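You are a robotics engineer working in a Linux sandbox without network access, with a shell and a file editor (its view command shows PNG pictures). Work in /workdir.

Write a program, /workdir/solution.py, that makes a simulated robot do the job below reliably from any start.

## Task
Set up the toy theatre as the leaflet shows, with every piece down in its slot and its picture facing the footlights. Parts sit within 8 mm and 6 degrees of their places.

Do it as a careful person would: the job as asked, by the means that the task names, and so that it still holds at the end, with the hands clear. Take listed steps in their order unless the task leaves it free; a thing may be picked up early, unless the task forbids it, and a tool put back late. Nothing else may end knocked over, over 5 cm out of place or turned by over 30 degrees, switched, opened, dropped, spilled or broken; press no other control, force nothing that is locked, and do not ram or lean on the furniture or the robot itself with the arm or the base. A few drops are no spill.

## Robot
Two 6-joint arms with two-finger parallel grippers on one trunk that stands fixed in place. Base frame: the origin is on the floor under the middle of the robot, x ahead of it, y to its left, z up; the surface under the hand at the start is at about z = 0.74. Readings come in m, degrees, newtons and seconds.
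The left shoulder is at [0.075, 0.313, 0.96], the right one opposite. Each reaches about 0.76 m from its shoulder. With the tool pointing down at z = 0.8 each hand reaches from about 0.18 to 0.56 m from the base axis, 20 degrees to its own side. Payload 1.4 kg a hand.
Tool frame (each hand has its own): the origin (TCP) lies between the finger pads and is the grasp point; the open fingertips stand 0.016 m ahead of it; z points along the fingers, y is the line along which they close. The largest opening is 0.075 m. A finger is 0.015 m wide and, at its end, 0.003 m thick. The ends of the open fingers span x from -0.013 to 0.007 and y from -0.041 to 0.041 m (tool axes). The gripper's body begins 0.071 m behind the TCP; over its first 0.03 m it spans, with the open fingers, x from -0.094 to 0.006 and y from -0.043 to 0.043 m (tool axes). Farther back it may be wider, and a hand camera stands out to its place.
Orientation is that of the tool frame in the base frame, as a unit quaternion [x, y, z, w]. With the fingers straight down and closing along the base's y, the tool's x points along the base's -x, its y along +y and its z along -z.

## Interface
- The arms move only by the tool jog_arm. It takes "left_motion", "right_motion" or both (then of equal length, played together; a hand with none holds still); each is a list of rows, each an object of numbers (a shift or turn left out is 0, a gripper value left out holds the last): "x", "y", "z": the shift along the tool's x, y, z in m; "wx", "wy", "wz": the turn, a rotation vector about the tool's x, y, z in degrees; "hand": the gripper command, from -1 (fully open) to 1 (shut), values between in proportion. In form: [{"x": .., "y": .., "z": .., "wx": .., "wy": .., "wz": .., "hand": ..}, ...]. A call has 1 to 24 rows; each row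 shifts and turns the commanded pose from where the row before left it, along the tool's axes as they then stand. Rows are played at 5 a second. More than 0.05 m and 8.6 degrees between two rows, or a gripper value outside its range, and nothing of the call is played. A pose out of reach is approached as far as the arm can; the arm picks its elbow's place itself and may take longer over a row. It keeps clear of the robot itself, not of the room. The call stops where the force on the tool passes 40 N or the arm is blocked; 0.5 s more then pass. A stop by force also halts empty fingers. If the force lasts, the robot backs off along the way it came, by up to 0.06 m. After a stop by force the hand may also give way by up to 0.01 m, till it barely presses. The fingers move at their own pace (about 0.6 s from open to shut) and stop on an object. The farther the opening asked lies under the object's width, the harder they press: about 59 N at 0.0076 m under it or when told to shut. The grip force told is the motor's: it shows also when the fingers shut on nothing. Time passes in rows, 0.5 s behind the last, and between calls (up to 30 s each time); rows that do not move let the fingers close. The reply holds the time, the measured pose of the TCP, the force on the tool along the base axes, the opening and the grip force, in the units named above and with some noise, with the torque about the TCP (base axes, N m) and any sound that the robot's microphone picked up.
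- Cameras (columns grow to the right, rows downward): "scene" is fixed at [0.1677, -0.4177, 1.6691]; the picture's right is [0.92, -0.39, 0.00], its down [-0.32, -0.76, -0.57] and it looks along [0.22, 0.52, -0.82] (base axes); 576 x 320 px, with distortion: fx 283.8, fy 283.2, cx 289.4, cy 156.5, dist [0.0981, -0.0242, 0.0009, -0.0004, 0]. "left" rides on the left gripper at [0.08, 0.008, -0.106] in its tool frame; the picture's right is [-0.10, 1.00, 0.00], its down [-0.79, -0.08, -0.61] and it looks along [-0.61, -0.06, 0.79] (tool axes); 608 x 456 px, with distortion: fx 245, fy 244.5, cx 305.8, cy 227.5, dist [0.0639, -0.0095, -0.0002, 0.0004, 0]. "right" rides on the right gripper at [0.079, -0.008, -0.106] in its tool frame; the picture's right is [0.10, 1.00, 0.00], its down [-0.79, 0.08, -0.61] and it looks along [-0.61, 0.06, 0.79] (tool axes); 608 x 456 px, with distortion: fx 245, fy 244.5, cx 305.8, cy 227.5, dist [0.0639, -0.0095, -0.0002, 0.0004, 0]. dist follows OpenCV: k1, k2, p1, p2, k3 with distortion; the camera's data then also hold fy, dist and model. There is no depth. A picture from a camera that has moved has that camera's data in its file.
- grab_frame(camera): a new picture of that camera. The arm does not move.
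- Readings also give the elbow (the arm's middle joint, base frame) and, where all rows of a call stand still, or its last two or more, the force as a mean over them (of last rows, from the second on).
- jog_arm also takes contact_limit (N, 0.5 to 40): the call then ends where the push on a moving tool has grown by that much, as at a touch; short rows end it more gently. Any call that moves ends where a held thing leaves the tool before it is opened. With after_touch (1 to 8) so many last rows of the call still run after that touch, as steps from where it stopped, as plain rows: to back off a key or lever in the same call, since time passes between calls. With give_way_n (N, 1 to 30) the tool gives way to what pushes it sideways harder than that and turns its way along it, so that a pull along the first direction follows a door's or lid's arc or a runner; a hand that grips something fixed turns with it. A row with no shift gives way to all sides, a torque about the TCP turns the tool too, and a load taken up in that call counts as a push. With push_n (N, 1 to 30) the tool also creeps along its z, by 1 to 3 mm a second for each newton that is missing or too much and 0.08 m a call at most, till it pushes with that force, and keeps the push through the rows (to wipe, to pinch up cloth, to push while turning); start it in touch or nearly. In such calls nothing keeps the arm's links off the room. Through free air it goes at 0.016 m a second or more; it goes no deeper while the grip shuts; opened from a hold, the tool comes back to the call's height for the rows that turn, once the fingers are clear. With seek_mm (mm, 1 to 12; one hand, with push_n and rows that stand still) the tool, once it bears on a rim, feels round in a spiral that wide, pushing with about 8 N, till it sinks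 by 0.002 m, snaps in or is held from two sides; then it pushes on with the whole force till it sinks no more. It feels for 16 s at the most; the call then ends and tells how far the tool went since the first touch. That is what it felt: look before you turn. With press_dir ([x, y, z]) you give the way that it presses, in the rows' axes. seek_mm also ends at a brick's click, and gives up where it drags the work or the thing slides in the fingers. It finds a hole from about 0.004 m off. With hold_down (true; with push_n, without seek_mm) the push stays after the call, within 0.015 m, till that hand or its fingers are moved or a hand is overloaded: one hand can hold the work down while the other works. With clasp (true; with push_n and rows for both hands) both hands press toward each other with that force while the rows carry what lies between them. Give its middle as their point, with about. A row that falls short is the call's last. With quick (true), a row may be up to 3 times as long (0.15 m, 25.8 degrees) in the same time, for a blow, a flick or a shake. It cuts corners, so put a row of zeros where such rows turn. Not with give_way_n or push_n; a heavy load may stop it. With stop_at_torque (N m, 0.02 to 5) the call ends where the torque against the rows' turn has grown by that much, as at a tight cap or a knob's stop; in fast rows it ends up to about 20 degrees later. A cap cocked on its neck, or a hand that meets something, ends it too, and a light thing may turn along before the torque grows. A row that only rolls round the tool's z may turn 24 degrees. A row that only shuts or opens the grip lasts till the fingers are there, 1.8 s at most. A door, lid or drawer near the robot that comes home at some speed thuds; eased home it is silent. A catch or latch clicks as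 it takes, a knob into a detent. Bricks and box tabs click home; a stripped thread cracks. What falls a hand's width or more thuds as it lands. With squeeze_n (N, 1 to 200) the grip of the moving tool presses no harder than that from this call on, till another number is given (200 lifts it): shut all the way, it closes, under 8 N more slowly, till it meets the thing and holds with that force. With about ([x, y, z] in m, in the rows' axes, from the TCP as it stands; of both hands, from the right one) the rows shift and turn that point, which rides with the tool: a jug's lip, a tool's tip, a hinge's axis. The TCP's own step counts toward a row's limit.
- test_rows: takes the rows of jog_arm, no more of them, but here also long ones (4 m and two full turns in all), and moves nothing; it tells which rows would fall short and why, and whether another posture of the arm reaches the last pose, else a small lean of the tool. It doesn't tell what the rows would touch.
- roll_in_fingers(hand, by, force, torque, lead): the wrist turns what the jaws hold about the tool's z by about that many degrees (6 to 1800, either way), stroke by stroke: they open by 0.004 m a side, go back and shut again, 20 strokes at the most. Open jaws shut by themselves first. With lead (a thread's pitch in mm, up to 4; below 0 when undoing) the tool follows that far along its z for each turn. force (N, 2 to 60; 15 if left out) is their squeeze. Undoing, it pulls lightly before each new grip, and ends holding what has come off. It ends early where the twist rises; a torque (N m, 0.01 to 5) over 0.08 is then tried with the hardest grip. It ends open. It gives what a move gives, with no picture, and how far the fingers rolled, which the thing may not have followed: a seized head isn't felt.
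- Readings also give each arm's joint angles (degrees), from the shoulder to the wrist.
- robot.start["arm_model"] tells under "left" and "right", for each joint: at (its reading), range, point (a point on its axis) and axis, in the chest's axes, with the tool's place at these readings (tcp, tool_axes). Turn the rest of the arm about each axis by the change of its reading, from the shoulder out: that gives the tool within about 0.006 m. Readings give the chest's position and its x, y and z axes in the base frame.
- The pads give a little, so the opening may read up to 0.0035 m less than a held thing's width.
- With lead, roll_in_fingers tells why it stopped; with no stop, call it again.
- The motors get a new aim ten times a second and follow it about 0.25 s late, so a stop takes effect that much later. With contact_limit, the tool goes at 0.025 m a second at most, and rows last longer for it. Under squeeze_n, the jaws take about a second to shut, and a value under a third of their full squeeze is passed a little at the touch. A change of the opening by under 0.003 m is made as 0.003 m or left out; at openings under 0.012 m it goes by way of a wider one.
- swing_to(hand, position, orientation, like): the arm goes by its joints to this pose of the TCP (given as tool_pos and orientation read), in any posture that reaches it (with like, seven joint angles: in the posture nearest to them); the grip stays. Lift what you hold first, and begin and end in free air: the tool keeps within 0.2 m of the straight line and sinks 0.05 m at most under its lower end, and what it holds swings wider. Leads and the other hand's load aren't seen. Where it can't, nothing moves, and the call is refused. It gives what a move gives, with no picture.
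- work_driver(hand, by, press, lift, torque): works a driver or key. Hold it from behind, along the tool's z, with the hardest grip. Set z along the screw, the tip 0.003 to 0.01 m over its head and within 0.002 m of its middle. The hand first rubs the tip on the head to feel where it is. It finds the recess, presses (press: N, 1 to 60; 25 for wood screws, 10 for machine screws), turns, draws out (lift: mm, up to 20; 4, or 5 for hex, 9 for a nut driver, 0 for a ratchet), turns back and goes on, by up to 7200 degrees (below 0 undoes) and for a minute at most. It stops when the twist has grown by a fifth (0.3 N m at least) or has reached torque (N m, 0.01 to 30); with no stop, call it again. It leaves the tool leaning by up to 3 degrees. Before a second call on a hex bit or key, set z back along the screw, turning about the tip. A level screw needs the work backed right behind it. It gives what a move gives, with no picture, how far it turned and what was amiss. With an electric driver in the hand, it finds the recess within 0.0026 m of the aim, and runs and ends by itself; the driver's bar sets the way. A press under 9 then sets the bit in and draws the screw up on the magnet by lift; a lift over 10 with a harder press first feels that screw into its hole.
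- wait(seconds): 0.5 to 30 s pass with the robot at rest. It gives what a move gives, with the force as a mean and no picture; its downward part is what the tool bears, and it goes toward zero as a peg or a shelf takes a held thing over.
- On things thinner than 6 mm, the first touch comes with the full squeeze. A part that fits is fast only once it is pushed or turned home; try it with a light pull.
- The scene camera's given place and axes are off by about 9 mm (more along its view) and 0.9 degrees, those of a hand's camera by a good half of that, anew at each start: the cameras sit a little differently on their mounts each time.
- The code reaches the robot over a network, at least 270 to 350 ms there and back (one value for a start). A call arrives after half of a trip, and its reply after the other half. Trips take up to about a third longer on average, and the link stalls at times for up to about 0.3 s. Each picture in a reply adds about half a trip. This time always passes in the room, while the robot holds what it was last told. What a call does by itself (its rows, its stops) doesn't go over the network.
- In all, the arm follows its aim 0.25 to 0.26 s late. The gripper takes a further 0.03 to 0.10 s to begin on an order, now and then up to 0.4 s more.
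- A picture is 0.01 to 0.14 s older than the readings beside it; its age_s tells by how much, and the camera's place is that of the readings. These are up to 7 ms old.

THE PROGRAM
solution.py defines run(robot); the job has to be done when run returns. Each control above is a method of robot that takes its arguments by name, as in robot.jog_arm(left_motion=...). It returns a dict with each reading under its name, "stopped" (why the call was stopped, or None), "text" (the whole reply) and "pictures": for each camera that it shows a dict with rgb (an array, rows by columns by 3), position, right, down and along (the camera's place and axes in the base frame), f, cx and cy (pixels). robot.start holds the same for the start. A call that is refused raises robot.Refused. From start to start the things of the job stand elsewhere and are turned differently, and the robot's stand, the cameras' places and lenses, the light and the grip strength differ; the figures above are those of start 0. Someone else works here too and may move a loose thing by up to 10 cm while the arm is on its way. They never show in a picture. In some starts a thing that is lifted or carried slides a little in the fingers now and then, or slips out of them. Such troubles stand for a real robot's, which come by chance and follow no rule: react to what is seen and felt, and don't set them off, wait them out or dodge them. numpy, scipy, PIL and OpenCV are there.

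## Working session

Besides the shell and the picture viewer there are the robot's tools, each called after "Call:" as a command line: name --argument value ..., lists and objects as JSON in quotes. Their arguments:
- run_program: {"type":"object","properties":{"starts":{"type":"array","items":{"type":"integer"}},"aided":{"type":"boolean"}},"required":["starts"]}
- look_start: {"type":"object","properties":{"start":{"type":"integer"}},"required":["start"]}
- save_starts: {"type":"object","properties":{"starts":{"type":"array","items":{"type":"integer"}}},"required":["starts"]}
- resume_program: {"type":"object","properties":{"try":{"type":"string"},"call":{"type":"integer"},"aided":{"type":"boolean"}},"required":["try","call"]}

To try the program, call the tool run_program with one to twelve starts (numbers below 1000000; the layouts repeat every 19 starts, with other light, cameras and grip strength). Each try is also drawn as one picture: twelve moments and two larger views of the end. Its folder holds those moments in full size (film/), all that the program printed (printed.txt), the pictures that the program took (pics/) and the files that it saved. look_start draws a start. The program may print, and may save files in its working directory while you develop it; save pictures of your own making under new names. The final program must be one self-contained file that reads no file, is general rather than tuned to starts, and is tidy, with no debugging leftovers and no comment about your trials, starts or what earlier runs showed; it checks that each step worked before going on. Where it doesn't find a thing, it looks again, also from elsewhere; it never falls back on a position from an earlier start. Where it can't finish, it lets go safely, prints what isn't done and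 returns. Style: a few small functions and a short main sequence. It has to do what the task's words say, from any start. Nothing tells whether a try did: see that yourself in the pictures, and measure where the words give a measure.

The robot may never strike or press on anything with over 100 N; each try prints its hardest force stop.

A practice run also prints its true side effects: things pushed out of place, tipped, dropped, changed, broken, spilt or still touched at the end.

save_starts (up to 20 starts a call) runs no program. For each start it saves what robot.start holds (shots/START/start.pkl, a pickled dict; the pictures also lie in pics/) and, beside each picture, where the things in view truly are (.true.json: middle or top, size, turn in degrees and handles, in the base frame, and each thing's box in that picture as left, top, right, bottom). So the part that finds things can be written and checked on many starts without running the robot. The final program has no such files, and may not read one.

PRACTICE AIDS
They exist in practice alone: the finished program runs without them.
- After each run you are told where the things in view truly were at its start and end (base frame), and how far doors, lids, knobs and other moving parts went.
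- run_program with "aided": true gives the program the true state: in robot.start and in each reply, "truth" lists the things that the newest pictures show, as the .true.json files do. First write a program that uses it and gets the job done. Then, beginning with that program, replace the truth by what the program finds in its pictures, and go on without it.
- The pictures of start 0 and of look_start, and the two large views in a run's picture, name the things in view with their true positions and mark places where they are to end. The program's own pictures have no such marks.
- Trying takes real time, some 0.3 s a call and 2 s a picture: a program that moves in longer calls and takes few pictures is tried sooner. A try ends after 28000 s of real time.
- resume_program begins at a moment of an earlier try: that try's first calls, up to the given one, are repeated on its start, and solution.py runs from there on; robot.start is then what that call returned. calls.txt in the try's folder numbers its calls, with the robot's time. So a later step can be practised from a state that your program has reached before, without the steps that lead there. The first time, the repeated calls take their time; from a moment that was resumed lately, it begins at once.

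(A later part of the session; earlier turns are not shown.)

```bash
cd /workdir && cat src/30_scene* src/40_vision*
```

```text
# ---------------------------------------------------------------- what is known, and how well
# One Kalman filter holds the errors of the arms, of the cameras' mounts and of every thing's pose.

class Frame:
    """A pose relative to a parent frame. Its six errors are part of the scene's state."""

    def __init__(self, scene, parent, local, deviation, shape=None, name=None):
        self.scene, self.parent, self.local, self.shape, self.name = scene, parent, local, shape, name
        self.part = scene.add(self, deviation)

    def pose(self):
        error = self.scene.error[self.part]
        own = self.local @ rigid(error[:3], error[3:])
        return own if self.parent is None else self.parent.pose() @ own

    def twists(self):
        """How the frame moves (twist in base axes) with each of the scene's errors."""
        out = np.zeros((6, len(self.scene.error))) if self.parent is None else self.parent.twists()
        out[:, self.part] = adjoint(self.pose())
        return out

    def absorb(self, error):
        self.local = self.local @ rigid(error[:3], error[3:])

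    def doubt(self, deviation, axes=None):
        """Adds doubt along and about the frame's own axes, or those of another pose."""
        root = (np.eye(6) if axes is None else adjoint(inverse(self.pose()) @ axes)) * deviation
        self.scene.covariance[self.part, self.part] += root @ root.T

    def may_have_slid(self, shift_mm, turn_deg):
        """Adds doubt about where the frame is on the table, and how it is turned."""
        self.doubt(sliding(shift_mm, turn_deg), rigid(self.pose()[:3, 3]))

    def put(self, parent, local, deviation):
        """Forgets the old pose and takes a new one."""
        self.parent, self.local = parent, local
        self.scene.covariance[self.part] = self.scene.covariance[:, self.part] = 0
        self.doubt(deviation)

    def hang_on(self, parent):
        """Keeps the pose, and what is known about it, under a new parent."""
        pose, twists = self.pose(), self.twists()
        change = np.eye(len(self.scene.error))
        change[self.part] = adjoint(inverse(pose)) @ (twists - (parent.twists() if parent else 0))
        self.scene.covariance = change @ self.scene.covariance @ change.T
        self.parent, self.local = parent, inverse(parent.pose()) @ pose if parent else pose


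class Linkage:
    """The true pose of a tool. The arm's foot and joints stand off their readings by fixed amounts and by some play."""
    OFFSET = np.array([0.6, 0.7, 0.7, 2.5, 1.5, 2.5]) * DEG
    PLAY = np.array([0.15, 0.15, 0.15, 0.25, 0.2, 0.2]) * DEG

    def __init__(self, scene, side, q):
        self.scene, self.side, self.q = scene, side, q
        self.foot = Frame(scene, None, np.eye(4), spread(np.array([14, 10, 4]), 0.2))
        self.part = scene.add(self, np.r_[self.OFFSET, self.PLAY])
        self.errors = np.zeros(12)
        scene.know(carried_twists(self.twists(), self.pose()[:3, 3]), np.zeros(3), 4 * MM)

    def offsets(self):
        errors = self.errors + self.scene.error[self.part]
        return errors[:6] + errors[6:]

    def pose(self):
        return self.foot.pose() @ tool_pose(self.side, self.q + self.offsets())

    def twists(self):
        _, points, axes = arm_geometry(self.side, self.q + self.offsets())
        out = self.foot.twists()
        out[:, self.part] = np.tile(np.c_[np.cross(points, axes), axes].T, 2)
        return out

    def absorb(self, error):
        self.errors = self.errors + error

    def went_to(self, q):
        """The farther a joint goes, the less of its former play remains."""
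        way = np.abs(q - self.q)
        kept = np.exp(-(way + 0.3 * way.max()) / (8 * DEG))
        fade = np.ones(len(self.scene.error))
        play = slice(self.part.start + 6, self.part.stop)
        fade[play] = kept
        self.scene.covariance *= np.outer(fade, fade)
        self.scene.covariance[play, play] += np.diag(self.PLAY ** 2 * (1 - kept ** 2))
        self.errors[6:] *= kept
        self.q = q


class Scene:
    """All frames, and their joint uncertainty. `error` is a correction that is being tried and isn't absorbed yet."""

    def __init__(self):
        self.frames, self.things = [], {}
        self.error, self.covariance = np.zeros(0), np.zeros((0, 0))

    def add(self, frame, deviation):
        first = len(self.error)
        self.frames.append(frame)
        self.error = np.r_[self.error, 0 * deviation]
        self.covariance = np.pad(self.covariance, (0, len(deviation)))
        self.covariance[first:, first:] = np.diag(deviation ** 2)
        return slice(first, len(self.error))

    def place(self, name, shape, parent, local, deviation):
        if name in self.things:
            self.things[name].put(parent, local, deviation)
        else:
            self.things[name] = Frame(self, parent, local, deviation, shape, name)
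        return self.things[name]

    def state(self):
        return [(frame, frame.parent, frame.local) for frame in self.things.values()], len(self.frames), self.covariance.copy()

    def restore(self, state):
        """Takes back what was placed since the state was noted."""
        places, count, self.covariance = *state[:2], state[2].copy()
        self.things.clear()
        for frame, parent, local in places:
            self.things[frame.name], frame.parent, frame.local = frame, parent, local
        self.frames, self.error = self.frames[:count], np.zeros(len(self.covariance))

    def with_riders(self, thing):
        return [thing] + [other for other in self.things.values() if other.parent is thing]

    def solve(self, slopes, misses, weights):
        """The correction that fits these measurements, taken at the present one, and the covariance that goes with it."""
        weighted = slopes.T * weights
        covariance = np.linalg.solve(np.eye(len(self.error)) + self.covariance @ (weighted @ slopes), self.covariance)
        return covariance @ (weighted @ (misses + slopes @ self.error)), (covariance + covariance.T) / 2

    def accept(self, error, covariance):
        for frame in self.frames:
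            frame.absorb(error[frame.part])
        self.error, self.covariance = 0 * error, covariance

    def know(self, slopes, misses, deviation):
        self.accept(*self.solve(slopes, misses, np.ones(len(misses)) / deviation ** 2))

    def cast(self, eye, rays):
        """What rays (base axes) meet first: the multiple of each ray, and the ink there."""
        depth = (TABLE_Z - eye[2]) / np.minimum(rays[:, 2], -1e-6)
        ink = np.where((np.abs(eye[:2] + depth[:, None] * rays[:, :2] - [0.48, 0.03]) < [0.34, 0.68]).all(1), INK['table'], INK['unknown'])
        for shape, pose in [(thing.shape, thing.pose()) for thing in self.things.values()] + [STAND]:
            back = inverse(pose)
            its_depth, its_ink = shape.hit(carried(back, eye), rays @ back[:3, :3].T)
            ink = np.where(its_depth < depth, its_ink, ink)
            depth = np.minimum(its_depth, depth)
        return depth, ink


# ---------------------------------------------------------------- matching drawings to pictures

TONES = np.array([[0.2, 0.2, 0.2], [1, -1, 0], [0.4, 0.4, -0.8]], np.float32)
PROFILE = np.arange(-3.5, 4)
SHARP_STEP = np.array([-0.5, -0.2, 0.45, 0.7, 0.45, -0.2, -0.5])
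DIRECTIONS = 12
RING = np.exp(np.arange(12) * np.pi / 6 * 1j).view(float).reshape(-1, 2)


def tones(rgb):
    """Lightness, redness and yellowness, whose steps don't depend on exposure or colour cast."""
    return np.log(np.maximum(rgb, 0) + 25) @ TONES.T


def blurred(profiles, pixels):
    kernel = np.exp(-0.5 * ((PROFILE[:, None] - PROFILE) / pixels) ** 2)
    return kernel / kernel.sum(1, keepdims=True) @ profiles


def pick(image, spots):
    """Interpolated values at an array of (column, row) spots."""
    spots = spots.astype(np.float32).reshape(len(spots), -1, 2)
    return cv2.remap(image, spots[..., 0], spots[..., 1], cv2.INTER_LINEAR, borderMode=cv2.BORDER_REPLICATE)


class View:
    """An undistorted picture, with the frame of the camera that took it."""

    def __init__(self, picture, frame):
        self.frame, self.maps, self.shares = frame, {}, {}
        self.focal, self.centre = np.array([picture['f'], picture['fy']]), np.array([picture['cx'], picture['cy']])
        lens = np.array([[picture['f'], 0, picture['cx']], [0, picture['fy'], picture['cy']], [0, 0, 1]])
        self.size = np.array(picture['rgb'].shape[1::-1])
        across, down = cv2.initUndistortRectifyMap(lens, np.array(picture['dist'], float), None, lens, tuple(self.size), cv2.CV_32FC1)
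        self.rgb = cv2.remap(np.float32(picture['rgb']), across, down, cv2.INTER_CUBIC)
        self.tones = tones(self.rgb)
        self.clear = np.uint8((across > 4) & (across < self.size[0] - 5) & (down > 4) & (down < self.size[1] - 5))
        self.clear[[0, -1]] = self.clear[:, [0, -1]] = 0

    def project(self, points):
        """Spots of points given in the camera's axes."""
        return points[..., :2] / np.maximum(points[..., 2:], 0.01) * self.focal + self.centre

    def rays(self, spots):
        flat = (spots.reshape(-1, 2) - self.centre) / self.focal
        return np.c_[flat, np.ones(len(flat))] @ self.frame.pose()[:3, :3].T

    def cells(self, spots):
        cells = np.clip(spots + 0.5, 0, self.size - 1).astype(np.int32)
        return cells[..., 1] * self.size[0] + cells[..., 0]

    def shows(self, spots):
        return self.clear.ravel()[self.cells(spots)] > 0

    def cover(self, centres, radii):
        """Leaves out the parts of the picture that lie behind these balls."""
        for point, radius in zip(carried(inverse(self.frame.pose()), centres), radii):
            if point[2] > 0 and norm(point) > radius:
                aside = unit(np.cross(point, [0, 1, 0]))
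                ring = RING @ [aside, unit(np.cross(point, aside))] * (radius / np.sqrt(1 - (radius / norm(point)) ** 2) + 2 * MM)
                cv2.fillPoly(self.clear, [cv2.convexHull(np.int32(self.project(point + ring)))], 0)

    def cover_fingers(self, gap):
        """Leaves out the camera's own fingers and gripper."""
        back = inverse(self.frame.local)
        roots = np.array([(-0.09, gap / 2, -0.072), (0.007, gap / 2 + 0.026, -0.06), (0.007, gap / 2 + 0.026, -0.072)])
        body = np.array([(x, y, z) for x in (-0.09, 0.007) for y in (-0.066, 0.066) for z in (-0.06, -0.1)])
        one, other = finger_outlines(gap)
        for part in (np.vstack([one, roots]), np.vstack([other, roots * [1, -1, 1]]), body):
            hull = cv2.convexHull(np.int32(self.project(carried(back, part))))
            cv2.fillPoly(self.clear, [hull], 0)
            cv2.polylines(self.clear, [hull], True, 0, 9)

    def accept(self, fit):
        """Learns from a fit, and notes how well each thing in it matched. The first thing stands for them all."""
        self.frame.scene.accept(fit.error, fit.covariance)
        for i, thing in enumerate(fit.edges.things):
            weights = fit.edges.weights * (fit.edges.owner == i)
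            if weights.sum() > 8:
                self.shares[thing] = np.average(fit.good, weights=weights)
        self.shares[fit.edges.things[0]] = fit.share

    def judge(self, fit, least):
        """Accepts a fit in which a least share of the edges match; of any other it only notes that share."""
        self.shares[fit.edges.things[0]] = fit.share
        if fit.share > least:
            self.accept(fit)

    def steps_near(self, reach):
        """For each direction and tone, and for steps in any tone, the strongest step of that kind within some pixels."""
        if reach not in self.maps:
            soft = cv2.GaussianBlur(self.tones, (0, 0), 0.8)
            across, down = (cv2.Sobel(soft, cv2.CV_32F, *order, scale=1 / 8) * self.clear[..., None] for order in ((1, 0), (0, 1)))
            size = across ** 2 + down ** 2 + 1e-9
            disc = cv2.getStructuringElement(cv2.MORPH_ELLIPSE, (2 * reach + 1,) * 2)
            maps = []
            for angle in np.arange(DIRECTIONS) * 2 * np.pi / DIRECTIONS:
                step = across * np.float32(np.cos(angle)) + down * np.float32(np.sin(angle))
                step *= step ** 2 / size > 0.8
                kinds = np.uint8(np.clip(np.dstack([step, cv2.transform(np.abs(step), np.ones((1, 3)))]) * 1000, 0, 255))
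                maps.append(np.moveaxis(cv2.dilate(kinds, disc), -1, 0).reshape(4, -1))
            self.maps[reach] = np.array(maps).ravel()
        return self.maps[reach]


class Edges:
    """Points on the edges of some things that a view should show, with the steps in tone expected across them.

    Between bare wood and metal the light decides the step. Such edges are `plain`: any sharp step will do for them.
    """

    def __init__(self, view, things, spacing=3.0):
        self.view, self.things, self.scene = view, things, view.frame.scene
        lines = [thing.shape.edges((inverse(thing.pose()) @ view.frame.pose())[:3, 3]) for thing in things]
        self.owner = np.concatenate([np.full(len(points), i) for i, (points, _) in enumerate(lines)])
        self.own_points, ways = (np.vstack(x) for x in zip(*lines))
        points = self.points()
        self.spots = view.project(points)
        course = view.project(self.points(ways * 0.001)) - self.spots
        self.normals = unit(course[:, ::-1] * [1, -1])
        self.steps, self.plain, self.weights = np.zeros((len(points), 7, 3)), np.zeros(len(points), bool), np.zeros(len(points))
        seen = (points[:, 2] > 0.03) & view.shows(self.spots)
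        self.keep(seen & (np.diff(np.floor(np.cumsum(norm(course) * seen) / spacing), prepend=0) > 0))
        if len(self.owner):
            self.expect()

    def __len__(self):
        return len(self.owner)

    def keep(self, chosen):
        for name in ('owner', 'own_points', 'spots', 'normals', 'steps', 'plain', 'weights'):
            setattr(self, name, getattr(self, name)[chosen])

    def points(self, shift=0):
        """The points in the camera's axes, as things stand now."""
        back = inverse(self.view.frame.pose())
        poses = np.array([back @ thing.pose() for thing in self.things])[self.owner]
        return np.einsum('nij,nj->ni', poses[:, :3, :3], self.own_points + shift) + poses[:, :3, 3]

    def inks(self):
        """The inks across each edge, and whether the edge itself is in plain sight."""
        rays = self.view.rays(self.spots[:, None] + PROFILE[:, None] * self.normals[:, None])
        depth, ink = (x.reshape(len(self), -1) for x in self.scene.cast(self.view.frame.pose()[:3, 3], rays))
        own = self.points()[:, 2]
        return ink, (depth[:, 3:5].max(1) > own * 0.985) & (depth[:, 3:5].min(1) > own * 0.95)

    def expect(self):
        ink, in_sight = self.inks()
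        grey = PALETTE[ink] @ np.array([[0.3], [0.59], [0.11]])
        colours = blurred(grey, 0.85) + blurred(PALETTE[ink] - grey, 1.4)
        self.steps = np.diff(tones(colours), axis=1) * np.exp(-np.arange(-3, 4) ** 2 / 10)[:, None]
        shiny = np.array([thing.shape is LAMP for thing in self.things])[self.owner]
        self.plain = np.isin(ink, UNPAINTED).all(1) | (ink == INK['unknown']).any(1) | shiny
        self.weights = np.where(self.plain, 0.5, np.clip(norm(self.steps[:, 3]) / 0.12, 0, 1) ** 2)
        self.keep(in_sight & (ink[:, 3] != ink[:, 4]) & (self.weights > 0.06))

    def drift(self):
        """How each point moves in the camera's axes, and its spot in the picture, with the scene's errors."""
        camera, points = self.view.frame.pose(), self.points()
        against = self.view.frame.twists()
        twists = np.array([adjoint(inverse(camera)) @ (thing.twists() - against) for thing in self.things])[self.owner]
        moves = twists[:, :3] + np.cross(twists[:, 3:], points[:, :, None], axis=1)
        slopes = moves[:, :2] - (points[:, :2] / points[:, 2:])[..., None] * moves[:, 2:]
        return moves, slopes * (self.view.focal / points[:, 2:])[..., None]

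    def match(self, reach):
        """For each point: how far along its normal the expected step lies in the picture, and whether it was found."""
        spots = self.view.project(self.points())
        offsets = np.arange(-reach - 4.5, reach + 5)
        line = spots[:, None] + offsets[:, None] * self.normals[:, None]
        aside = self.normals[:, None, ::-1] * [1, -1]
        steps = np.diff(sum(pick(self.view.tones, line + k * aside) for k in (-1, 0, 1)) / 3, axis=1)
        windows = np.lib.stride_tricks.sliding_window_view(steps, 7, axis=1)
        size = (self.steps ** 2).sum((1, 2))[:, None] + 1e-12
        gain = np.einsum('nsct,ntc->ns', windows, self.steps) / size
        likeness = gain / np.sqrt((windows ** 2 @ np.exp(-np.arange(-3, 4) ** 2 / 5)).sum(2) / size + 0.08)
        middle = windows[self.plain][..., 3]
        sharp = np.clip((windows[self.plain] @ SHARP_STEP * unit(middle)).sum(-1), 0, 1.5 * norm(middle))
        gain[self.plain], likeness[self.plain] = sharp, sharp / (sharp + 0.012)
        before, at, after = gain[:, :-2], gain[:, 1:-1], gain[:, 2:]
        shifts = np.arange(-reach, reach + 1)
        merit = np.where((at >= before) & (at >= after) & (at < 4), likeness[:, 1:-1], 0)
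        best = np.arange(len(self)), np.argmax(merit - 0.25 * np.abs(shifts) / reach, 1)
        fine = 0.5 * (after - before)[best] / np.maximum((2 * at - before - after)[best], 1e-6)
        return shifts[best[1]] + np.clip(fine, -1, 1), merit[best] > 0.68


class FingerEdges(Edges):
    """The outline of a camera's own open fingers."""

    def inks(self):
        return np.tile(np.where(PROFILE > 0, INK['pine'], INK['finger']), (len(self), 1)), np.ones(len(self), bool)


def hunt(edges, tries=1500, count=1):
    """Corrections, among those that the uncertainty allows, under which the edges fall near steps of their kind."""
    scene, view = edges.scene, edges.view
    few = RNG.permutation(len(edges))[:160]
    points, steps = edges.points()[few], np.c_[edges.steps[few, 3] * ~edges.plain[few, None], 0.09 * edges.plain[few]]
    moves, slopes = (x[few] for x in edges.drift())
    sizes, ways = np.linalg.eigh(scene.covariance)
    root = ways * np.sqrt(np.maximum(sizes, 0))
    _, pixels, modes = np.linalg.svd(slopes.reshape(-1, len(root)) @ root / np.sqrt(len(few)), full_matrices=False)
    modes, pixels = root @ modes[pixels > 0.7].T, pixels[pixels > 0.7]
    if not len(pixels) or pixels[0] < 1.2:
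        return [0 * scene.error]
    moves = np.float32(moves @ modes).reshape(-1, len(pixels)).T
    heading = np.arctan2(edges.normals[few, 1], edges.normals[few, 0])[:, None] + np.pi * (steps < 0)
    layers = (np.round(heading * DIRECTIONS / (2 * np.pi)).astype(np.int32) % DIRECTIONS * 4 + np.arange(4)) * view.clear.size
    enough = np.float32(np.minimum(450 * np.abs(steps), 150) + 1)
    weights = np.float32(steps ** 2 / (steps ** 2).sum(1, keepdims=True) / enough)
    guesses = RNG.standard_normal((tries, len(pixels)))
    for reach in [r for r in (7, 7, 4, 4, 2, 2) if r < 1.7 * pixels[0] or r == 2]:
        cells = view.cells(view.project(np.float32(points) + (np.float32(guesses) @ moves).reshape(len(guesses), -1, 3)))
        found = (np.minimum(view.steps_near(reach)[cells[..., None] + layers], enough) * weights).sum(2)
        scores = ((found - 0.35) * view.clear.ravel()[cells]) @ edges.weights[few] / edges.weights[few].sum() - 0.003 * (guesses ** 2).sum(1)
        ranked = guesses[np.argsort(-scores)]
        best = ranked[:40]
        guesses = np.vstack([best, np.repeat(best, 20, 0) + RNG.standard_normal((800, len(pixels))) * np.minimum(0.6, 0.6 * reach / pixels)])
    chosen = []
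    for guess in ranked[:200]:
        if len(chosen) < count and all(norm((guess - other) * pixels) > 8 for other in chosen):
            chosen.append(guess)
    return [modes @ guess for guess in chosen]


def refine(view, things, start, kind=Edges):
    """Fits things to a view from a trial correction on. Tells how many of their edge points then match; absorbs nothing."""
    scene = view.frame.scene
    scene.error, fit = start, None
    for reaches in ((5, 3), (3, 2, 2)):
        edges = kind(view, things)
        if len(edges) < 12:
            fit = None
            break
        for reach in reaches:
            shifts, found = edges.match(reach)
            slopes = np.einsum('na,nas->ns', edges.normals, edges.drift()[1])
            noise = 1 + edges.plain + (0.7 * MM * view.focal[0] / edges.points()[:, 2]) ** 2
            error = scene.error
            for _ in range(3):
                left = shifts - slopes @ (error - scene.error)
                error, covariance = scene.solve(slopes, shifts, found / noise / (1 + (left / (0.45 * reach)) ** 2) ** 2)
            scene.error = error
        fit = SimpleNamespace(error=error, covariance=covariance, edges=edges, good=found & (np.abs(left) < 0.7 + 0.3 * np.sqrt(noise)))
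        fit.share, fit.merit = np.average(fit.good, weights=edges.weights), (fit.good - 0.35) @ edges.weights
    scene.error = 0 * start
    return fit


def best_fit(view, things, tries=1500, count=1, kind=Edges):
    edges = kind(view, things)
    if len(edges) < 12:
        return None
    fits = [refine(view, things, start, kind) for start in hunt(edges, tries, count)]
    return max((fit for fit in fits if fit), key=lambda fit: fit.merit, default=None)


def best_match(view, thing, axes, doubts, enough):
    """Fits a thing under growing doubts about its pose, till a share of its edges match. To have moved farther takes more proof."""
    scene = view.frame.scene
    before, best = scene.state(), None
    for deviation in doubts:
        if best is None or best.share < enough:
            thing.doubt(deviation, axes)
            fit = best_fit(view, scene.with_riders(thing), count=3 if deviation.any() else 1)
            scene.restore(before)
            if fit and (best is None or fit.merit > best.merit + 3 + 0.1 * fit.edges.weights.sum()):
                best = fit
    return best
```

```bash
cd /workdir && cat src/50_motion* src/60_paths*
```

```text
# ---------------------------------------------------------------- moving an arm

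AJAR = 0.017
BACK_OFF = rigid((0, 0, -0.035))


class Trouble(Exception):
    """A step didn't go as planned."""


class Servo:
    """Each joint rests short of its command by a bias and a friction band; both are learnt from move to move."""

    def __init__(self):
        self.values = np.c_[np.zeros(6), [0.3, 0.8, 0.4, 0.3, 0.4, 0.5]] * DEG
        self.covariance = np.tile(np.diag([0.4, 0.07]) ** 2, (6, 1, 1)) * DEG ** 2

    def lead(self, ways):
        return self.values[:, 0] + self.values[:, 1] * ways

    def doubt(self, deviation):
        self.covariance[:, 0, 0] += deviation ** 2

    def learn(self, ways, short, scatter):
        slopes = np.c_[np.ones(6), ways]
        gain = np.einsum('jab,jb->ja', self.covariance, slopes)
        total = (gain * slopes).sum(1) + (scatter + 0.5 * (1 - np.abs(ways)) * self.values[:, 1]) ** 2
        self.values = self.values + gain * ((short - self.lead(ways)) / total)[:, None]
        self.covariance = self.covariance - gain[:, :, None] * gain[:, None] / total[:, None, None]


class Arm:
    def __init__(self, robot, scene, side):
        self.robot, self.scene, self.side = robot, scene, side
        self.link = Linkage(scene, side, read_posture(side, robot.start))
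        self.camera = Frame(scene, self.link, camera_mount(side), spread(np.array([3, 3, 8]), 0.3))
        self.servo, self.aim = Servo(), self.link.q
        self.reading, self.load, self.calibrated = robot.start, None, False

    @property
    def q(self):
        return self.link.q

    @property
    def gap(self):
        return self.reading[self.side + '_finger_gap']

    def grip(self):
        """The tool's pose in the axes of its load, and the load's width."""
        return inverse(self.load.local), self.gap + MM

    def pose(self, q=None):
        """True tool poses at read postures."""
        return self.link.foot.pose() @ tool_pose(self.side, (self.q if q is None else q) + self.link.offsets())

    def reach(self, poses):
        """Read postures for true tool poses."""
        return joint_angles(self.side, inverse(self.link.foot.pose()) @ poses) - self.link.offsets()

    def room(self, q):
        return np.minimum(joint_room(q), joint_room(q + self.link.offsets()))

    def balls(self, q=None, gap=None):
        centres, radii = arm_balls(self.side, (self.q if q is None else q) + self.link.offsets(), self.gap if gap is None else gap)
        return carried(self.link.foot.pose(), centres), radii

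    def jog(self, rows, may_stop=False, **options):
        try:
            self.reading = self.robot.jog_arm(**{self.side + '_motion': rows}, **options)
        except self.robot.Refused as refusal:
            raise Trouble(f'a move was refused: {refusal}')
        self.link.went_to(read_posture(self.side, self.reading))
        if self.reading['stopped'] or 'out of reach' in self.reading['text']:
            self.lose_aim()
            if not may_stop:
                raise Trouble(f'the {self.side} arm was stopped: {self.reading["stopped"] or "out of reach"}')

    def lose_aim(self):
        self.aim = self.q
        self.servo.doubt(0.5 * DEG)

    def follow(self, postures, free=True, **options):
        """Goes through the postures, one a row. Joints are led by what their friction holds back."""
        postures = np.vstack([self.q, postures])
        ways, aims = np.zeros(6), [self.aim]
        for before, after in zip(postures, postures[1:]):
            ways = np.clip(ways + (after - before) / (0.1 * DEG), -1, 1)
            aims.append(np.clip(after + self.servo.lead(ways), JOINT_LOW + 0.3 * DEG, JOINT_HIGH - 0.3 * DEG))
        rows = [row for a, b in zip(aims, aims[1:]) for row in self.rows(a, b)]
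        for first in range(0, len(rows), 24):
            self.jog(rows[first:first + 24], **options)
        self.aim = aims[-1]
        self.servo.doubt(0.05 * DEG)
        if free:
            self.servo.learn(ways, self.aim - self.q, 0.25 * DEG + 0.25 * min(norm(postures[-1] - postures[-2]), DEG))

    def rows(self, a, b):
        step = twist_between(tool_pose(self.side, a), tool_pose(self.side, b))
        if norm(step[:3]) > 0.049 or norm(step[3:]) > 8.4 * DEG:
            return self.rows(a, (a + b) / 2) + self.rows((a + b) / 2, b)
        return [dict(zip(('x', 'y', 'z', 'wx', 'wy', 'wz'), map(float, [*step[:3], *step[3:] / DEG])))]

    def line(self, goals, step=0.008, **options):
        """Takes the tool in straight lines through true poses."""
        poses = [self.pose()]
        for goal in np.reshape(goals, (-1, 4, 4)):
            start, way = poses[-1], twist_between(poses[-1], goal)
            count = int(max(norm(way[:3]), 0.15 * norm(way[3:])) / step) + 1
            poses += [start @ rigid(way[:3] * t, way[3:] * t) for t in np.arange(1, count + 1) / count]
        postures = self.reach(np.array(poses[1:]))
        if joint_room(postures).min() < min(-1 * DEG, joint_room(self.q)):
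            raise Trouble(f'a short move is beyond the {self.side} arm')
        self.follow(postures, **options)

    def set_gap(self, gap):
        self.jog([{'hand': float(1 - 2 * min(gap / OPEN, 1))}])

    def release(self):
        """Opens the fingers, and draws them back if the arm has room for that."""
        self.load = None
        self.set_gap(self.gap + MM + AJAR)
        self.servo.doubt(0.15 * DEG)
        if self.room(self.reach(self.pose() @ BACK_OFF)) > 0:
            self.line(self.pose() @ BACK_OFF, 0.006)


# ---------------------------------------------------------------- free ways

MARGIN = 0.025
BOUNDS = np.array([[-0.2, -0.64, TABLE_Z], [0.85, 0.8, 2]])


def shifted(poses, shift):
    out = np.array(poses)
    out[..., :3, 3] += shift
    return out


class NoWay(Trouble):
    """No free way was found."""


def gap_between(balls, other_balls):
    return (cdist(balls[0].reshape(-1, 3), other_balls[0]) - balls[1][:, None] - other_balls[1]).min()


class Space:
    """How far an arm, with what it holds, stays from everything else."""

    def __init__(self, arm, other=None, gap=None, without=None, also=None):
        """`also` is a second posture of the other arm to keep clear of. A thing that is left out isn't carried either."""
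        self.arm, self.gap, self.extra, self.others = arm, arm.gap if gap is None else gap, None, None
        if arm.load and arm.load is not without:
            points, radii = arm.load.shape.balls()
            self.extra = carried(arm.load.local, points), radii
        self.solids = [(thing.shape, thing.pose()) for thing in arm.scene.things.values() if thing not in (without, arm.load)] + [STAND, POLE]
        if other:
            centres, radii = Space(other).balls(np.array([other.q] if also is None else [other.q, also]))
            self.others = centres.reshape(-1, 3), np.tile(radii, len(centres))
            self.screen = other.balls(other.q if also is None else also)

    def balls(self, q):
        centres, radii = self.arm.balls(q, self.gap)
        if self.extra is None:
            return centres, radii
        poses = self.arm.pose(q)
        held = self.extra[0] @ np.swapaxes(poses[:, :3, :3], 1, 2) + poses[:, None, :3, 3]
        return np.concatenate([centres, held], 1), np.r_[radii, self.extra[1]]

    def gaps(self, q, cap=MARGIN * 1.6):
        """For each posture and ball, its distance from the nearest obstacle, up to a cap."""
        centres, radii = self.balls(np.atleast_2d(q))
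        points, sizes = centres.reshape(-1, 3), np.tile(radii, len(centres))
        gaps = np.minimum(np.minimum(points - BOUNDS[0], BOUNDS[1] - points).min(1) - sizes, cap)
        for shape, pose in self.solids:
            local = (points - pose[:3, 3]) @ pose[:3, :3]
            near = np.flatnonzero(np.maximum(shape.low - local, local - shape.high).max(1) < sizes + cap)
            gaps[near] = np.minimum(gaps[near], shape.distance(local[near]) - sizes[near])
        if self.others is not None:
            near = np.flatnonzero(np.maximum(self.others[0].min(0) - points, points - self.others[0].max(0)).max(1) < sizes + cap + 0.05)
            gaps[near] = np.minimum(gaps[near], (cdist(points[near], self.others[0]) - self.others[1]).min(1) - sizes[near])
        gaps = gaps.reshape(len(centres), -1)
        hand = len(hand_balls(0))
        tips = np.r_[np.arange(0, hand, 5), hand - 1, np.arange(hand + LINK_BALLS, len(radii), 2)]
        links = hand + np.arange(3, LINK_BALLS)
        own = norm(centres[:, tips, None] - centres[:, None, links]) - radii[links] - radii[tips, None]
        gaps[:, tips] = np.minimum(gaps[:, tips], own.min(2) + 0.01)
        return gaps

    def clearance(self, q):
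        q = np.atleast_2d(q)
        return np.concatenate([self.gaps(q[i:i + 400]).min(1) for i in range(0, len(q), 400)] or [[]])


LEVERS = np.array([0.5, 0.5, 0.45, 0.35, 0.25, 0.2])


def between(a, b, step=0.012):
    count = int(norm((b - a) * LEVERS) / step) + 1
    return a + (b - a) * (np.arange(1, count + 1) / count)[:, None]


def way_out(space, q):
    """Small steps from a tight place into the open, always away from what is nearest."""
    arm, path = space.arm, [q]
    gaps = space.gaps(q)[0]
    for _ in range(45):
        if gaps.min() >= MARGIN:
            break
        shifts = 0.008 * unit(np.vstack([UP, -arm.pose(path[-1])[:3, 2], RNG.standard_normal((50, 3)) + 0.5 * UP]))
        tries = np.vstack([arm.reach(shifted(np.tile(arm.pose(path[-1]), (len(shifts), 1, 1)), shifts)),
                           path[-1] + 0.01 * unit(RNG.standard_normal((30, 6))) / LEVERS])
        tries = tries[(arm.room(tries) > min(2 * DEG, arm.room(path[-1]))) & (norm((tries - path[-1]) * LEVERS) < 0.05)]
        if not len(tries):
            break
        options = space.gaps(tries)
        crowding = (np.maximum(1.4 * MARGIN - np.vstack([options, gaps]), 0) ** 3).sum(1)
        crowding[:-1][options.min(1) < gaps.min() - 0.5 * MM] = np.inf
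        best = np.argmin(crowding)
        if best == len(tries):
            break
        path.append(tries[best])
        gaps = options[best]
    return path, gaps.min()


def connect(space, start, goal, margin, rounds=250):
    """Grows two random trees of postures until they meet."""
    def grow(tree, target):
        nearest = int(np.argmin(norm((np.array([q for q, _ in tree]) - target) * LEVERS)))
        steps = between(tree[nearest][0], target, 0.02)
        count = int(np.argmin(np.r_[(space.clearance(steps) >= margin) & (joint_room(steps) >= room), False]))
        for q in steps[:count][::-5][::-1]:
            tree.append((q, nearest))
            nearest = len(tree) - 1
        return count == len(steps), nearest

    def trace(tree, index):
        return [] if index is None else trace(tree, tree[index][1]) + [tree[index][0]]

    trees, target = ([(start, None)], [(goal, None)]), start
    room = min(0, joint_room(start), joint_room(goal))
    for turn in range(rounds):
        one, other = trees[turn % 2], trees[1 - turn % 2]
        mine = grow(one, target)[1]
        met, theirs = grow(other, one[mine][0])
        if met:
            path = trace(one, mine) + trace(other, theirs)[::-1]
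            return path[::-1] if turn % 2 else path
        middle = start + (goal - start) * RNG.uniform() + np.array([0, -15, -10, 0, 0, 0]) * DEG
        target = np.clip(middle + RNG.standard_normal(6) * RNG.uniform(8, 45) * DEG, JOINT_LOW + 5 * DEG, JOINT_HIGH - 5 * DEG)
    return None


def find_path(space, start, goal):
    """Closely spaced postures from start to goal that keep as far from things as the two ends allow."""
    (leave, left), (arrive, arrived) = way_out(space, start), way_out(space, goal)
    for margin in (min(0.9 * MARGIN, left, arrived) - MM, min(0.5 * MARGIN, left, arrived) - 2 * MM):
        middle = connect(space, leave[-1], arrive[-1], max(margin, 3 * MM))
        if middle:
            break
    else:
        raise NoWay(f'no free way for the {space.arm.side} arm')
    ends = [(q, clear - MM) for q, clear in zip((start, goal), space.clearance([start, goal]))]
    corners = leave + middle + arrive[::-1]
    path, at = [], 0
    while at < len(corners) - 1:
        for ahead in np.unique(np.geomspace(1, len(corners) - 1 - at, 12).round().astype(int))[::-1] + at:
            steps = between(corners[at], corners[ahead], 0.008)
            need = np.min([clear + 0.15 * norm((steps - q) * LEVERS) for q, clear in ends] + [np.full(len(steps), margin)], 0)
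            if ahead == at + 1 or ((space.clearance(steps) >= need) & (joint_room(steps) >= min(0, joint_room(start)))).all():
                break
        path, at = path + list(steps), ahead


def kept_low(space, path):
    """Straightens stretches of a path at random, so that the load goes no higher than it has to."""
    def heights(q):
        return (arm.pose(q) @ arm.load.local)[:, 2] @ np.r_[arm.load.shape.middle, 1] - TABLE_Z

    def steps(q):
        return norm(np.diff(q, axis=0) * LEVERS)

    def bulge(values):
        return RNG.choice([0.2, 0.5, 1]) * (values - np.linspace(values[0], values[-1], len(values)))

    arm, path, clear = space.arm, path.copy(), space.clearance(path)
    for turn in range(3 * len(path) * (len(path) > 4)):
        stretch = slice(*np.sort(RNG.choice(len(path), 2, replace=False)) + [0, 1])
        old = path[stretch]
        new = old - bulge(old) if turn % 2 else arm.reach(shifted(arm.pose(old), -bulge(heights(old))[:, None] * UP))
        gain = steps(old) @ heights(old)[1:] - steps(new) @ heights(new)[1:]
        if gain > 1e-4 and steps(new).max() < 0.015 and (arm.room(new) >= np.minimum(arm.room(old), 4 * DEG) - 1e-6).all():
            gaps = space.clearance(new)
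            if (gaps >= np.minimum(clear[stretch], 1.3 * MARGIN) - 1e-6).all():
                path[stretch], clear[stretch] = new, gaps
    return path


def travel(arm, other, goal):
    """Takes an arm to a posture by a free way; the more slowly the nearer it passes things, and gently with a load."""
    space = Space(arm, other)
    path = find_path(space, arm.q, goal)
    if arm.load:
        path = kept_low(space, path)
    pace = np.clip(1.2 * space.clearance(path), 0.012, 0.03 if arm.load else 0.045)
    pace = np.min([np.roll(pace, k) for k in range(-3, 4)], 0)
    pace[-3:] = np.minimum(pace[-3:], 0.02)
    time = np.r_[0, np.cumsum(norm(np.diff(np.vstack([arm.q, path]), axis=0) * LEVERS) / pace)]
    rows = np.linspace(0, time[-1], int(time[-1]) + 2)[1:]
    arm.follow(np.array([np.interp(rows, time, np.r_[arm.q[j], path[:, j]]) for j in range(6)]).T)
```

```bash
cd /workdir && cat src/70_looking*
```

```text
# ---------------------------------------------------------------- looking

IN_SLOT = spread([0.5, 0.3, 0.3], [0.8, 0.3, 0.4])
LEVEL = spread(0.3, 0.05)
LIKELY = {'stage': (0.43, 0.05, np.arange(0, 360, 20)), 'left holder': (0.42, 0.39, np.arange(-130, -49, 20)),
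          'right holder': (0.42, -0.3, np.arange(-130, -49, 20)), 'leaflet': (0.66, 0.03, [-105, -90, -75])}
NUDGES = sliding(0, 0), sliding(8, 4)
SLIPS = [spread([shift, 0, shift], [0, turn, 0]) for shift, turn in ((0.7, 0.8), (4, 6), (8, 18))]
BULB_HEIGHTS = {TABLE_Z: LAMP.PEG + LAMP.BULB, **{TABLE_Z - BOARDS[name].back: LAMP.BULB for name in ('stage', *HOLDERS)}}
BARE = UNPAINTED + [INK['oak_side'], INK['hole']]
TABLE_SPOTS = np.array(list(product(np.arange(0.18, 0.72, 0.03), np.arange(-0.6, 0.65, 0.03), [TABLE_Z])))


def calibrate_mount(arm, view):
    """Finds where a hand's camera sits from where it sees the open fingers."""
    outlines = finger_outlines(arm.gap)
    lines = along_lines(np.vstack([x[:-1] for x in outlines]), np.vstack([x[1:] for x in outlines]), 0.7 * MM)
    fingers = SimpleNamespace(shape=SimpleNamespace(edges=lambda eye: lines), pose=arm.link.pose, twists=arm.link.twists)
    fit = best_fit(view, [fingers], count=3, kind=FingerEdges)
    if fit and fit.share > 0.5:
        arm.scene.accept(fit.error, fit.covariance)
    return bool(fit and fit.share > 0.5)


def put_loose(scene, name, pose):
    """Puts a thing at a pose of its own. A holder that is new comes with its pieces."""
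    new = name not in scene.things
    thing = scene.place(name, SHAPES[name], None, pose, LEVEL)
    for piece_name, piece in CUTOUTS.items():
        if new and piece.stock[0] == name:
            scene.place(piece_name, piece.shape, thing, standing(*piece.stock[1:]), IN_SLOT)
    return thing


def search(view, name, poses, deviation, least, tries=5000):
    """Searches a view for a loose thing around each of some poses. Keeps the result only if it is convincing."""
    scene = view.frame.scene
    before, best = scene.state(), None
    for pose in poses:
        thing = put_loose(scene, name, pose)
        thing.doubt(deviation, rigid(carried(pose, thing.shape.middle)))
        fit = best_fit(view, scene.with_riders(thing), tries, count=2)
        if fit and (best is None or fit.merit > best[0].merit):
            best = fit, pose
    found = best is not None and best[0].share > 0.68 and best[0].merit > least
    if found:
        put_loose(scene, name, best[1])
        view.accept(best[0])
    else:
        scene.restore(before)
    return found


def search_board(view, name):
    """Searches for a board around where it was last seen, or where such boards stand."""
    board = view.frame.scene.things.get(name)
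    if board:
        (x, y, _), right = board.pose()[:3, 3], board.pose()[:3, 0]
        turns = np.arctan2(right[1], right[0]) / DEG + np.arange(-30, 31, 15)
    else:
        x, y, turns = LIKELY[name]
    return search(view, name, [board_pose(name, x, y, turn * DEG) for turn in turns], sliding(65, 7), 22 if name == 'leaflet' else 36)


def ground_level(scene, points):
    """The height of the table, or of the board, under each point."""
    level = np.full(points.shape[:-1], TABLE_Z)
    for board in (scene.things[name] for name in ('stage', *HOLDERS) if name in scene.things):
        over = (np.abs(carried(inverse(board.pose()), points)[..., :2]) < board.shape.high[:2]).all(-1)
        level[over] = TABLE_Z - board.shape.back
    return level


def on_level(eye, rays, z):
    return eye + rays * ((z - eye[2]) / np.minimum(rays[..., 2], -1e-6))[..., None]


def over_ground(scene, points, height):
    return np.c_[points[:, :2], ground_level(scene, points) + height]


def pale_blobs(view):
    """Pale blobs where bare wood should show. For each radius in pixels: their spots, contrasts and the depths of that wood."""
    pale = view.tones @ np.float32([0.25, -1, -0.35])
    for radius in (2.2, 3.2, 4.7, 7, 10):
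        core = cv2.GaussianBlur(pale, (0, 0), 0.4 * radius)
        blob = core - cv2.GaussianBlur(pale, (0, 0), 1.5 * radius)
        spots = np.argwhere((blob > 0.06) & (blob == cv2.dilate(blob, np.ones((5, 5)))) & (view.clear > 0))[:, ::-1].astype(float)
        if len(spots):
            around = spots[:, None] + 2.1 * radius * RING
            contrast = pick(core, spots)[:, 0] - np.percentile(pick(core, around), 75, axis=1)
            depth, inks = view.frame.scene.cast(view.frame.pose()[:3, 3], view.rays(np.concatenate([spots[:, None], around], 1)))
            bare = np.isin(inks, BARE).reshape(len(spots), -1)
            good = bare[:, 0] & (bare.mean(1) > 0.6) & view.shows(around).all(1) & (contrast > 0.13)
            yield radius, spots[good], contrast[good], depth.reshape(bare.shape)[good, 0]


def bulbs(view):
    """What may be bulbs in a view, the plainest first: their contrast, and their place if the footlight stands upright."""
    camera, found = view.frame.pose(), []
    for (radius, spots, contrast, behind), (level, height) in product(pale_blobs(view), BULB_HEIGHTS.items()):
        places = on_level(camera[:3, 3], view.rays(spots), level + height)
        depth = carried(inverse(camera), places)[:, 2].clip(0.01)
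        size = view.focal[0] * LAMP.BULB_RADIUS / depth / radius
        good = (size > 0.7) & (size < 1.55) & (depth < behind) & (ground_level(view.frame.scene, places) >= level)
        found += zip(contrast[good], places[good])
    return sorted(found, key=lambda pair: -pair[0])


def search_lamp(view, name, places):
    """Fits a footlight, standing or lying, to one of the bulbs that a view shows."""
    eye, poses = view.frame.pose()[:3, 3], []
    for place in places:
        level = min(BULB_HEIGHTS, key=lambda level: abs(level + BULB_HEIGHTS[level] - place[2]))
        lying = on_level(eye, place - eye, level + LAMP.RADIUS)
        poses += [rigid(place, (np.pi / 2, 0, 0))] + [rigid(lying, (0, 0, turn * DEG)) for turn in range(0, 360, 20)]
    return search(view, name, [pose @ rigid((0, -LAMP.BULB, 0)) for pose in poses], sliding(1.5, 8), 8.5, 300)


def viewpoint(space, points, facings, distance):
    """How well a hand's camera can see the points, from one of the ways they face, and the free posture from which it does."""
    def worth(cameras):
        offsets = points - cameras[:, None, :3, 3]
        local = offsets @ cameras[:, :3, :3]
        flat = local[..., :2] / np.maximum(local[..., 2:], 0.001)
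        inside = np.clip(8 * np.minimum(0.95 - np.abs(flat[..., 0]), 0.33 - np.abs(flat[..., 1] + 0.5)), 0, 1)
        square = (np.clip(-unit(offsets) @ unit(facings).T, 0, 0.75) / 0.75 * norm(facings)).max(-1)
        return inside * square * np.minimum(distance / norm(offsets), 1), offsets

    arm, facings, count = space.arm, np.atleast_2d(facings), 30000
    back = unit(facings[RNG.integers(len(facings), size=count)] + 0.7 * RNG.standard_normal((count, 3)) + 0.4 * UP)
    aims = points.mean(0) + (points[RNG.integers(len(points), size=count)] - points.mean(0)) * RNG.uniform(size=(count, 1))
    right = unit(np.cross(back, RNG.standard_normal((count, 3))))
    cameras = np.tile(np.eye(4), (count, 1, 1))
    cameras[:, :3] = np.stack([right, np.cross(right, back), -back, aims + back * distance * RNG.uniform(0.9, 2, (count, 1))], -1)
    postures = np.vstack([arm.q, arm.reach(cameras @ rigid(turn=(-27 * DEG, 0, 0)) @ inverse(arm.camera.local))])
    postures = postures[arm.room(postures) > 6 * DEG][:2500]
    worths, offsets = worth(arm.pose(postures) @ arm.camera.local)
    effort = 1 - 0.12 * norm((postures - arm.q) * LEVERS)
    ranked = np.argsort(-worths.mean(1) * effort)[:1500]
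    free = (space.clearance(postures[ranked]) > 1.2 * MARGIN) & (space.balls(postures[ranked])[0][..., 2].min(1) > TABLE_Z + 0.07)
    best = 0, arm.q
    for i in ranked[free]:
        if worths[i].mean() * effort[i] <= best[0]:
            break
        eye, rays = points[0] - offsets[i, 0], offsets[i]
        seen = worths[i] * (arm.scene.cast(eye, rays)[0] > 0.93) * ~behind_balls(eye, rays, *space.screen)
        best = max(best, (seen.mean() * effort[i], postures[i]), key=lambda option: option[0])
    return best


def behind_balls(eye, rays, centres, radii):
    along = np.clip(rays @ (centres - eye).T / (rays * rays).sum(1)[:, None], 0, 1)
    return (norm(eye + along[..., None] * rays[:, None] - centres) < radii).any(1)


class Workshop:
    """The robot, and all that is known of its surroundings."""

    def __init__(self, robot):
        self.robot, self.scene = robot, Scene()
        self.things, self.lost, self.homes, self.last_places = self.scene.things, set(BOARDS), {}, {}
        self.bulbs, self.unseen = [], TABLE_SPOTS
        self.arms = {side: Arm(robot, self.scene, side) for side in SIDES}
        self.mast = Frame(self.scene, None, np.eye(4), np.zeros(6))
        self.overhead = Frame(self.scene, self.mast, np.eye(4), spread([5, 5, 10], 0.6))

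    def other(self, arm):
        return next(other for other in self.arms.values() if other is not arm)

    def holding(self, thing):
        return next((arm for arm in self.arms.values() if arm.load is thing), None)

    def watcher(self, arm):
        """The arm whose camera measures this arm's load: a cutout is seen edge on from the hand that holds it."""
        return arm if arm.load.shape is LAMP else self.other(arm)

    def view(self, camera, picture=None):
        picture = picture or self.robot.grab_frame(camera=camera)['pictures'][camera]
        arm = self.arms.get(camera)
        if arm:
            arm.link.went_to(joint_angles(camera, camera_pose(picture) @ inverse(camera_mount(camera))))
            view = View(picture, arm.camera)
            arm.calibrated = arm.calibrated or (arm.load is None and calibrate_mount(arm, view))
            view.cover_fingers(arm.gap)
        else:
            self.mast.local = camera_pose(picture)
            view = View(picture, self.overhead)
        for other in self.arms.values():
            if other is not arm:
                view.cover(*other.balls())
        return view

    def look(self, camera, picture=None):
        """Takes a picture and learns from it. The view that is returned tells how well each thing matched."""
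        view = self.view(camera, picture)
        free = [thing for thing in self.things.values() if thing.parent is None]
        weights = [Edges(view, self.scene.with_riders(thing)).weights.sum() for thing in free]
        for weight, thing in sorted(zip(weights, free), key=lambda pair: (pair[1].name == 'leaflet', -pair[0])):
            if thing.name == 'leaflet':
                thing.doubt(spread(2, 0.4))
            if weight > 10 and thing.name not in self.lost:
                self.match_loose(view, thing, weight)
        for name in BOARDS:
            if name in self.lost and search_board(view, name):
                self.found(self.things[name])
        for arm in self.arms.values():
            if arm.load and (camera in (self.watcher(arm).side, self.other(arm).side) or camera == arm.side and arm.gap > 0.01):
                self.match_load(view, arm)
        if any(name not in self.things for name in LAMPS):
            self.bulbs += bulbs(view)
            self.unseen = self.unseen[~self.settles(view, over_ground(self.scene, self.unseen, 0.012))]
        return view

    def match_loose(self, view, thing, weight):
        """A board that should be in plain sight and isn't, though no fallen cutout can be hiding it, has been moved."""
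        fit = best_match(view, thing, rigid(thing.pose()[:3, 3]), NUDGES[:1 + (weight > 20)], 0.7)
        if fit:
            view.judge(fit, 0.6)
            if thing.name in BOARDS and weight > 70 and fit.share < 0.45 and all(name in self.things for name in CUTOUTS):
                self.lost.add(thing.name)

    def match_load(self, view, arm):
        fit = best_match(view, arm.load, arm.pose(), SLIPS, 0.8)
        if fit and fit.edges.weights.sum() > (6 if arm.load.shape is LAMP else 25):
            view.judge(fit, 0.55)

    def settles(self, view, spots):
        """Which spots a view shows closely enough to find a footlight there, or are taken up by something else."""
        eye, local = view.frame.pose()[:3, 3], carried(inverse(view.frame.pose()), spots)
        shown = view.shows(view.project(local)) & (local[:, 2] > 0.05) & (local[:, 2] < 0.5) & (self.scene.cast(eye, spots - eye)[0] > 1)
        return np.any([shown] + [thing.shape.distance(carried(inverse(thing.pose()), spots)) < 0.006 for thing in self.things.values()], 0)

    def found(self, board):
        """A board's home is where it was first seen, or where someone else has put it since."""
        self.lost.remove(board.name)
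        if board.name not in self.homes or norm(board.pose()[:3, 3] - self.homes[board.name][:3, 3]) > 0.05:
            self.homes[board.name] = board.pose()

    def lose(self, thing):
        if thing.name in BOARDS:
            self.lost.add(thing.name)
        else:
            del self.things[thing.name]
            self.last_places[thing.name] = place = carried(thing.pose(), thing.shape.middle)
            self.bulbs, self.unseen = [(1, over_ground(self.scene, place[None], LAMP.BULB)[0])], TABLE_SPOTS

    def recover(self):
        """After trouble: a hand that is shut on nothing has lost its load."""
        for arm in self.arms.values():
            if arm.load:
                arm.jog([{}], may_stop=True)
                if arm.gap < 2 * MM:
                    self.lose(arm.load)
                    arm.load = None

    def go(self, arm, q):
        """Takes an arm to a posture. The other one, if it is in the way, makes room first."""
        other = self.other(arm)
        if not other.load and gap_between(Space(arm).balls(q[None]), other.balls()) < 1.2 * MARGIN:
            self.rest(other, q)
        try:
            travel(arm, other, q)
        except NoWay:
            if other.load:
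                raise
            self.rest(other, q)
            travel(arm, other, q)

    def rest(self, arm, others_goal=None):
        """Parks an arm high up on its own side."""
        other = self.other(arm)
        space = Space(arm, other, also=others_goal)
        options = np.array([[SIDES[arm.side] * swing, lift, 100, 70, 0, 0] for lift in (-12, -25) for swing in (25, 45, 5, -20)]) * DEG
        travel(arm, other, options[np.argmax(np.minimum(space.clearance(options), 1.5 * MARGIN))])

    def free_arms(self):
        return [arm for arm in self.arms.values() if arm.load is None]

    def watch(self, arms, points, facings, distance, others_goal=None):
        """Takes the hand that can see some points best to where it does, and looks."""
        options = [(*viewpoint(Space(arm, self.other(arm), also=others_goal), points, facings, distance), arm) for arm in arms]
        _, q, arm = max(options, key=lambda option: option[0])
        if np.abs(q - arm.q).max() > DEG:
            travel(arm, self.other(arm), q)
        return self.look(arm.side)
```

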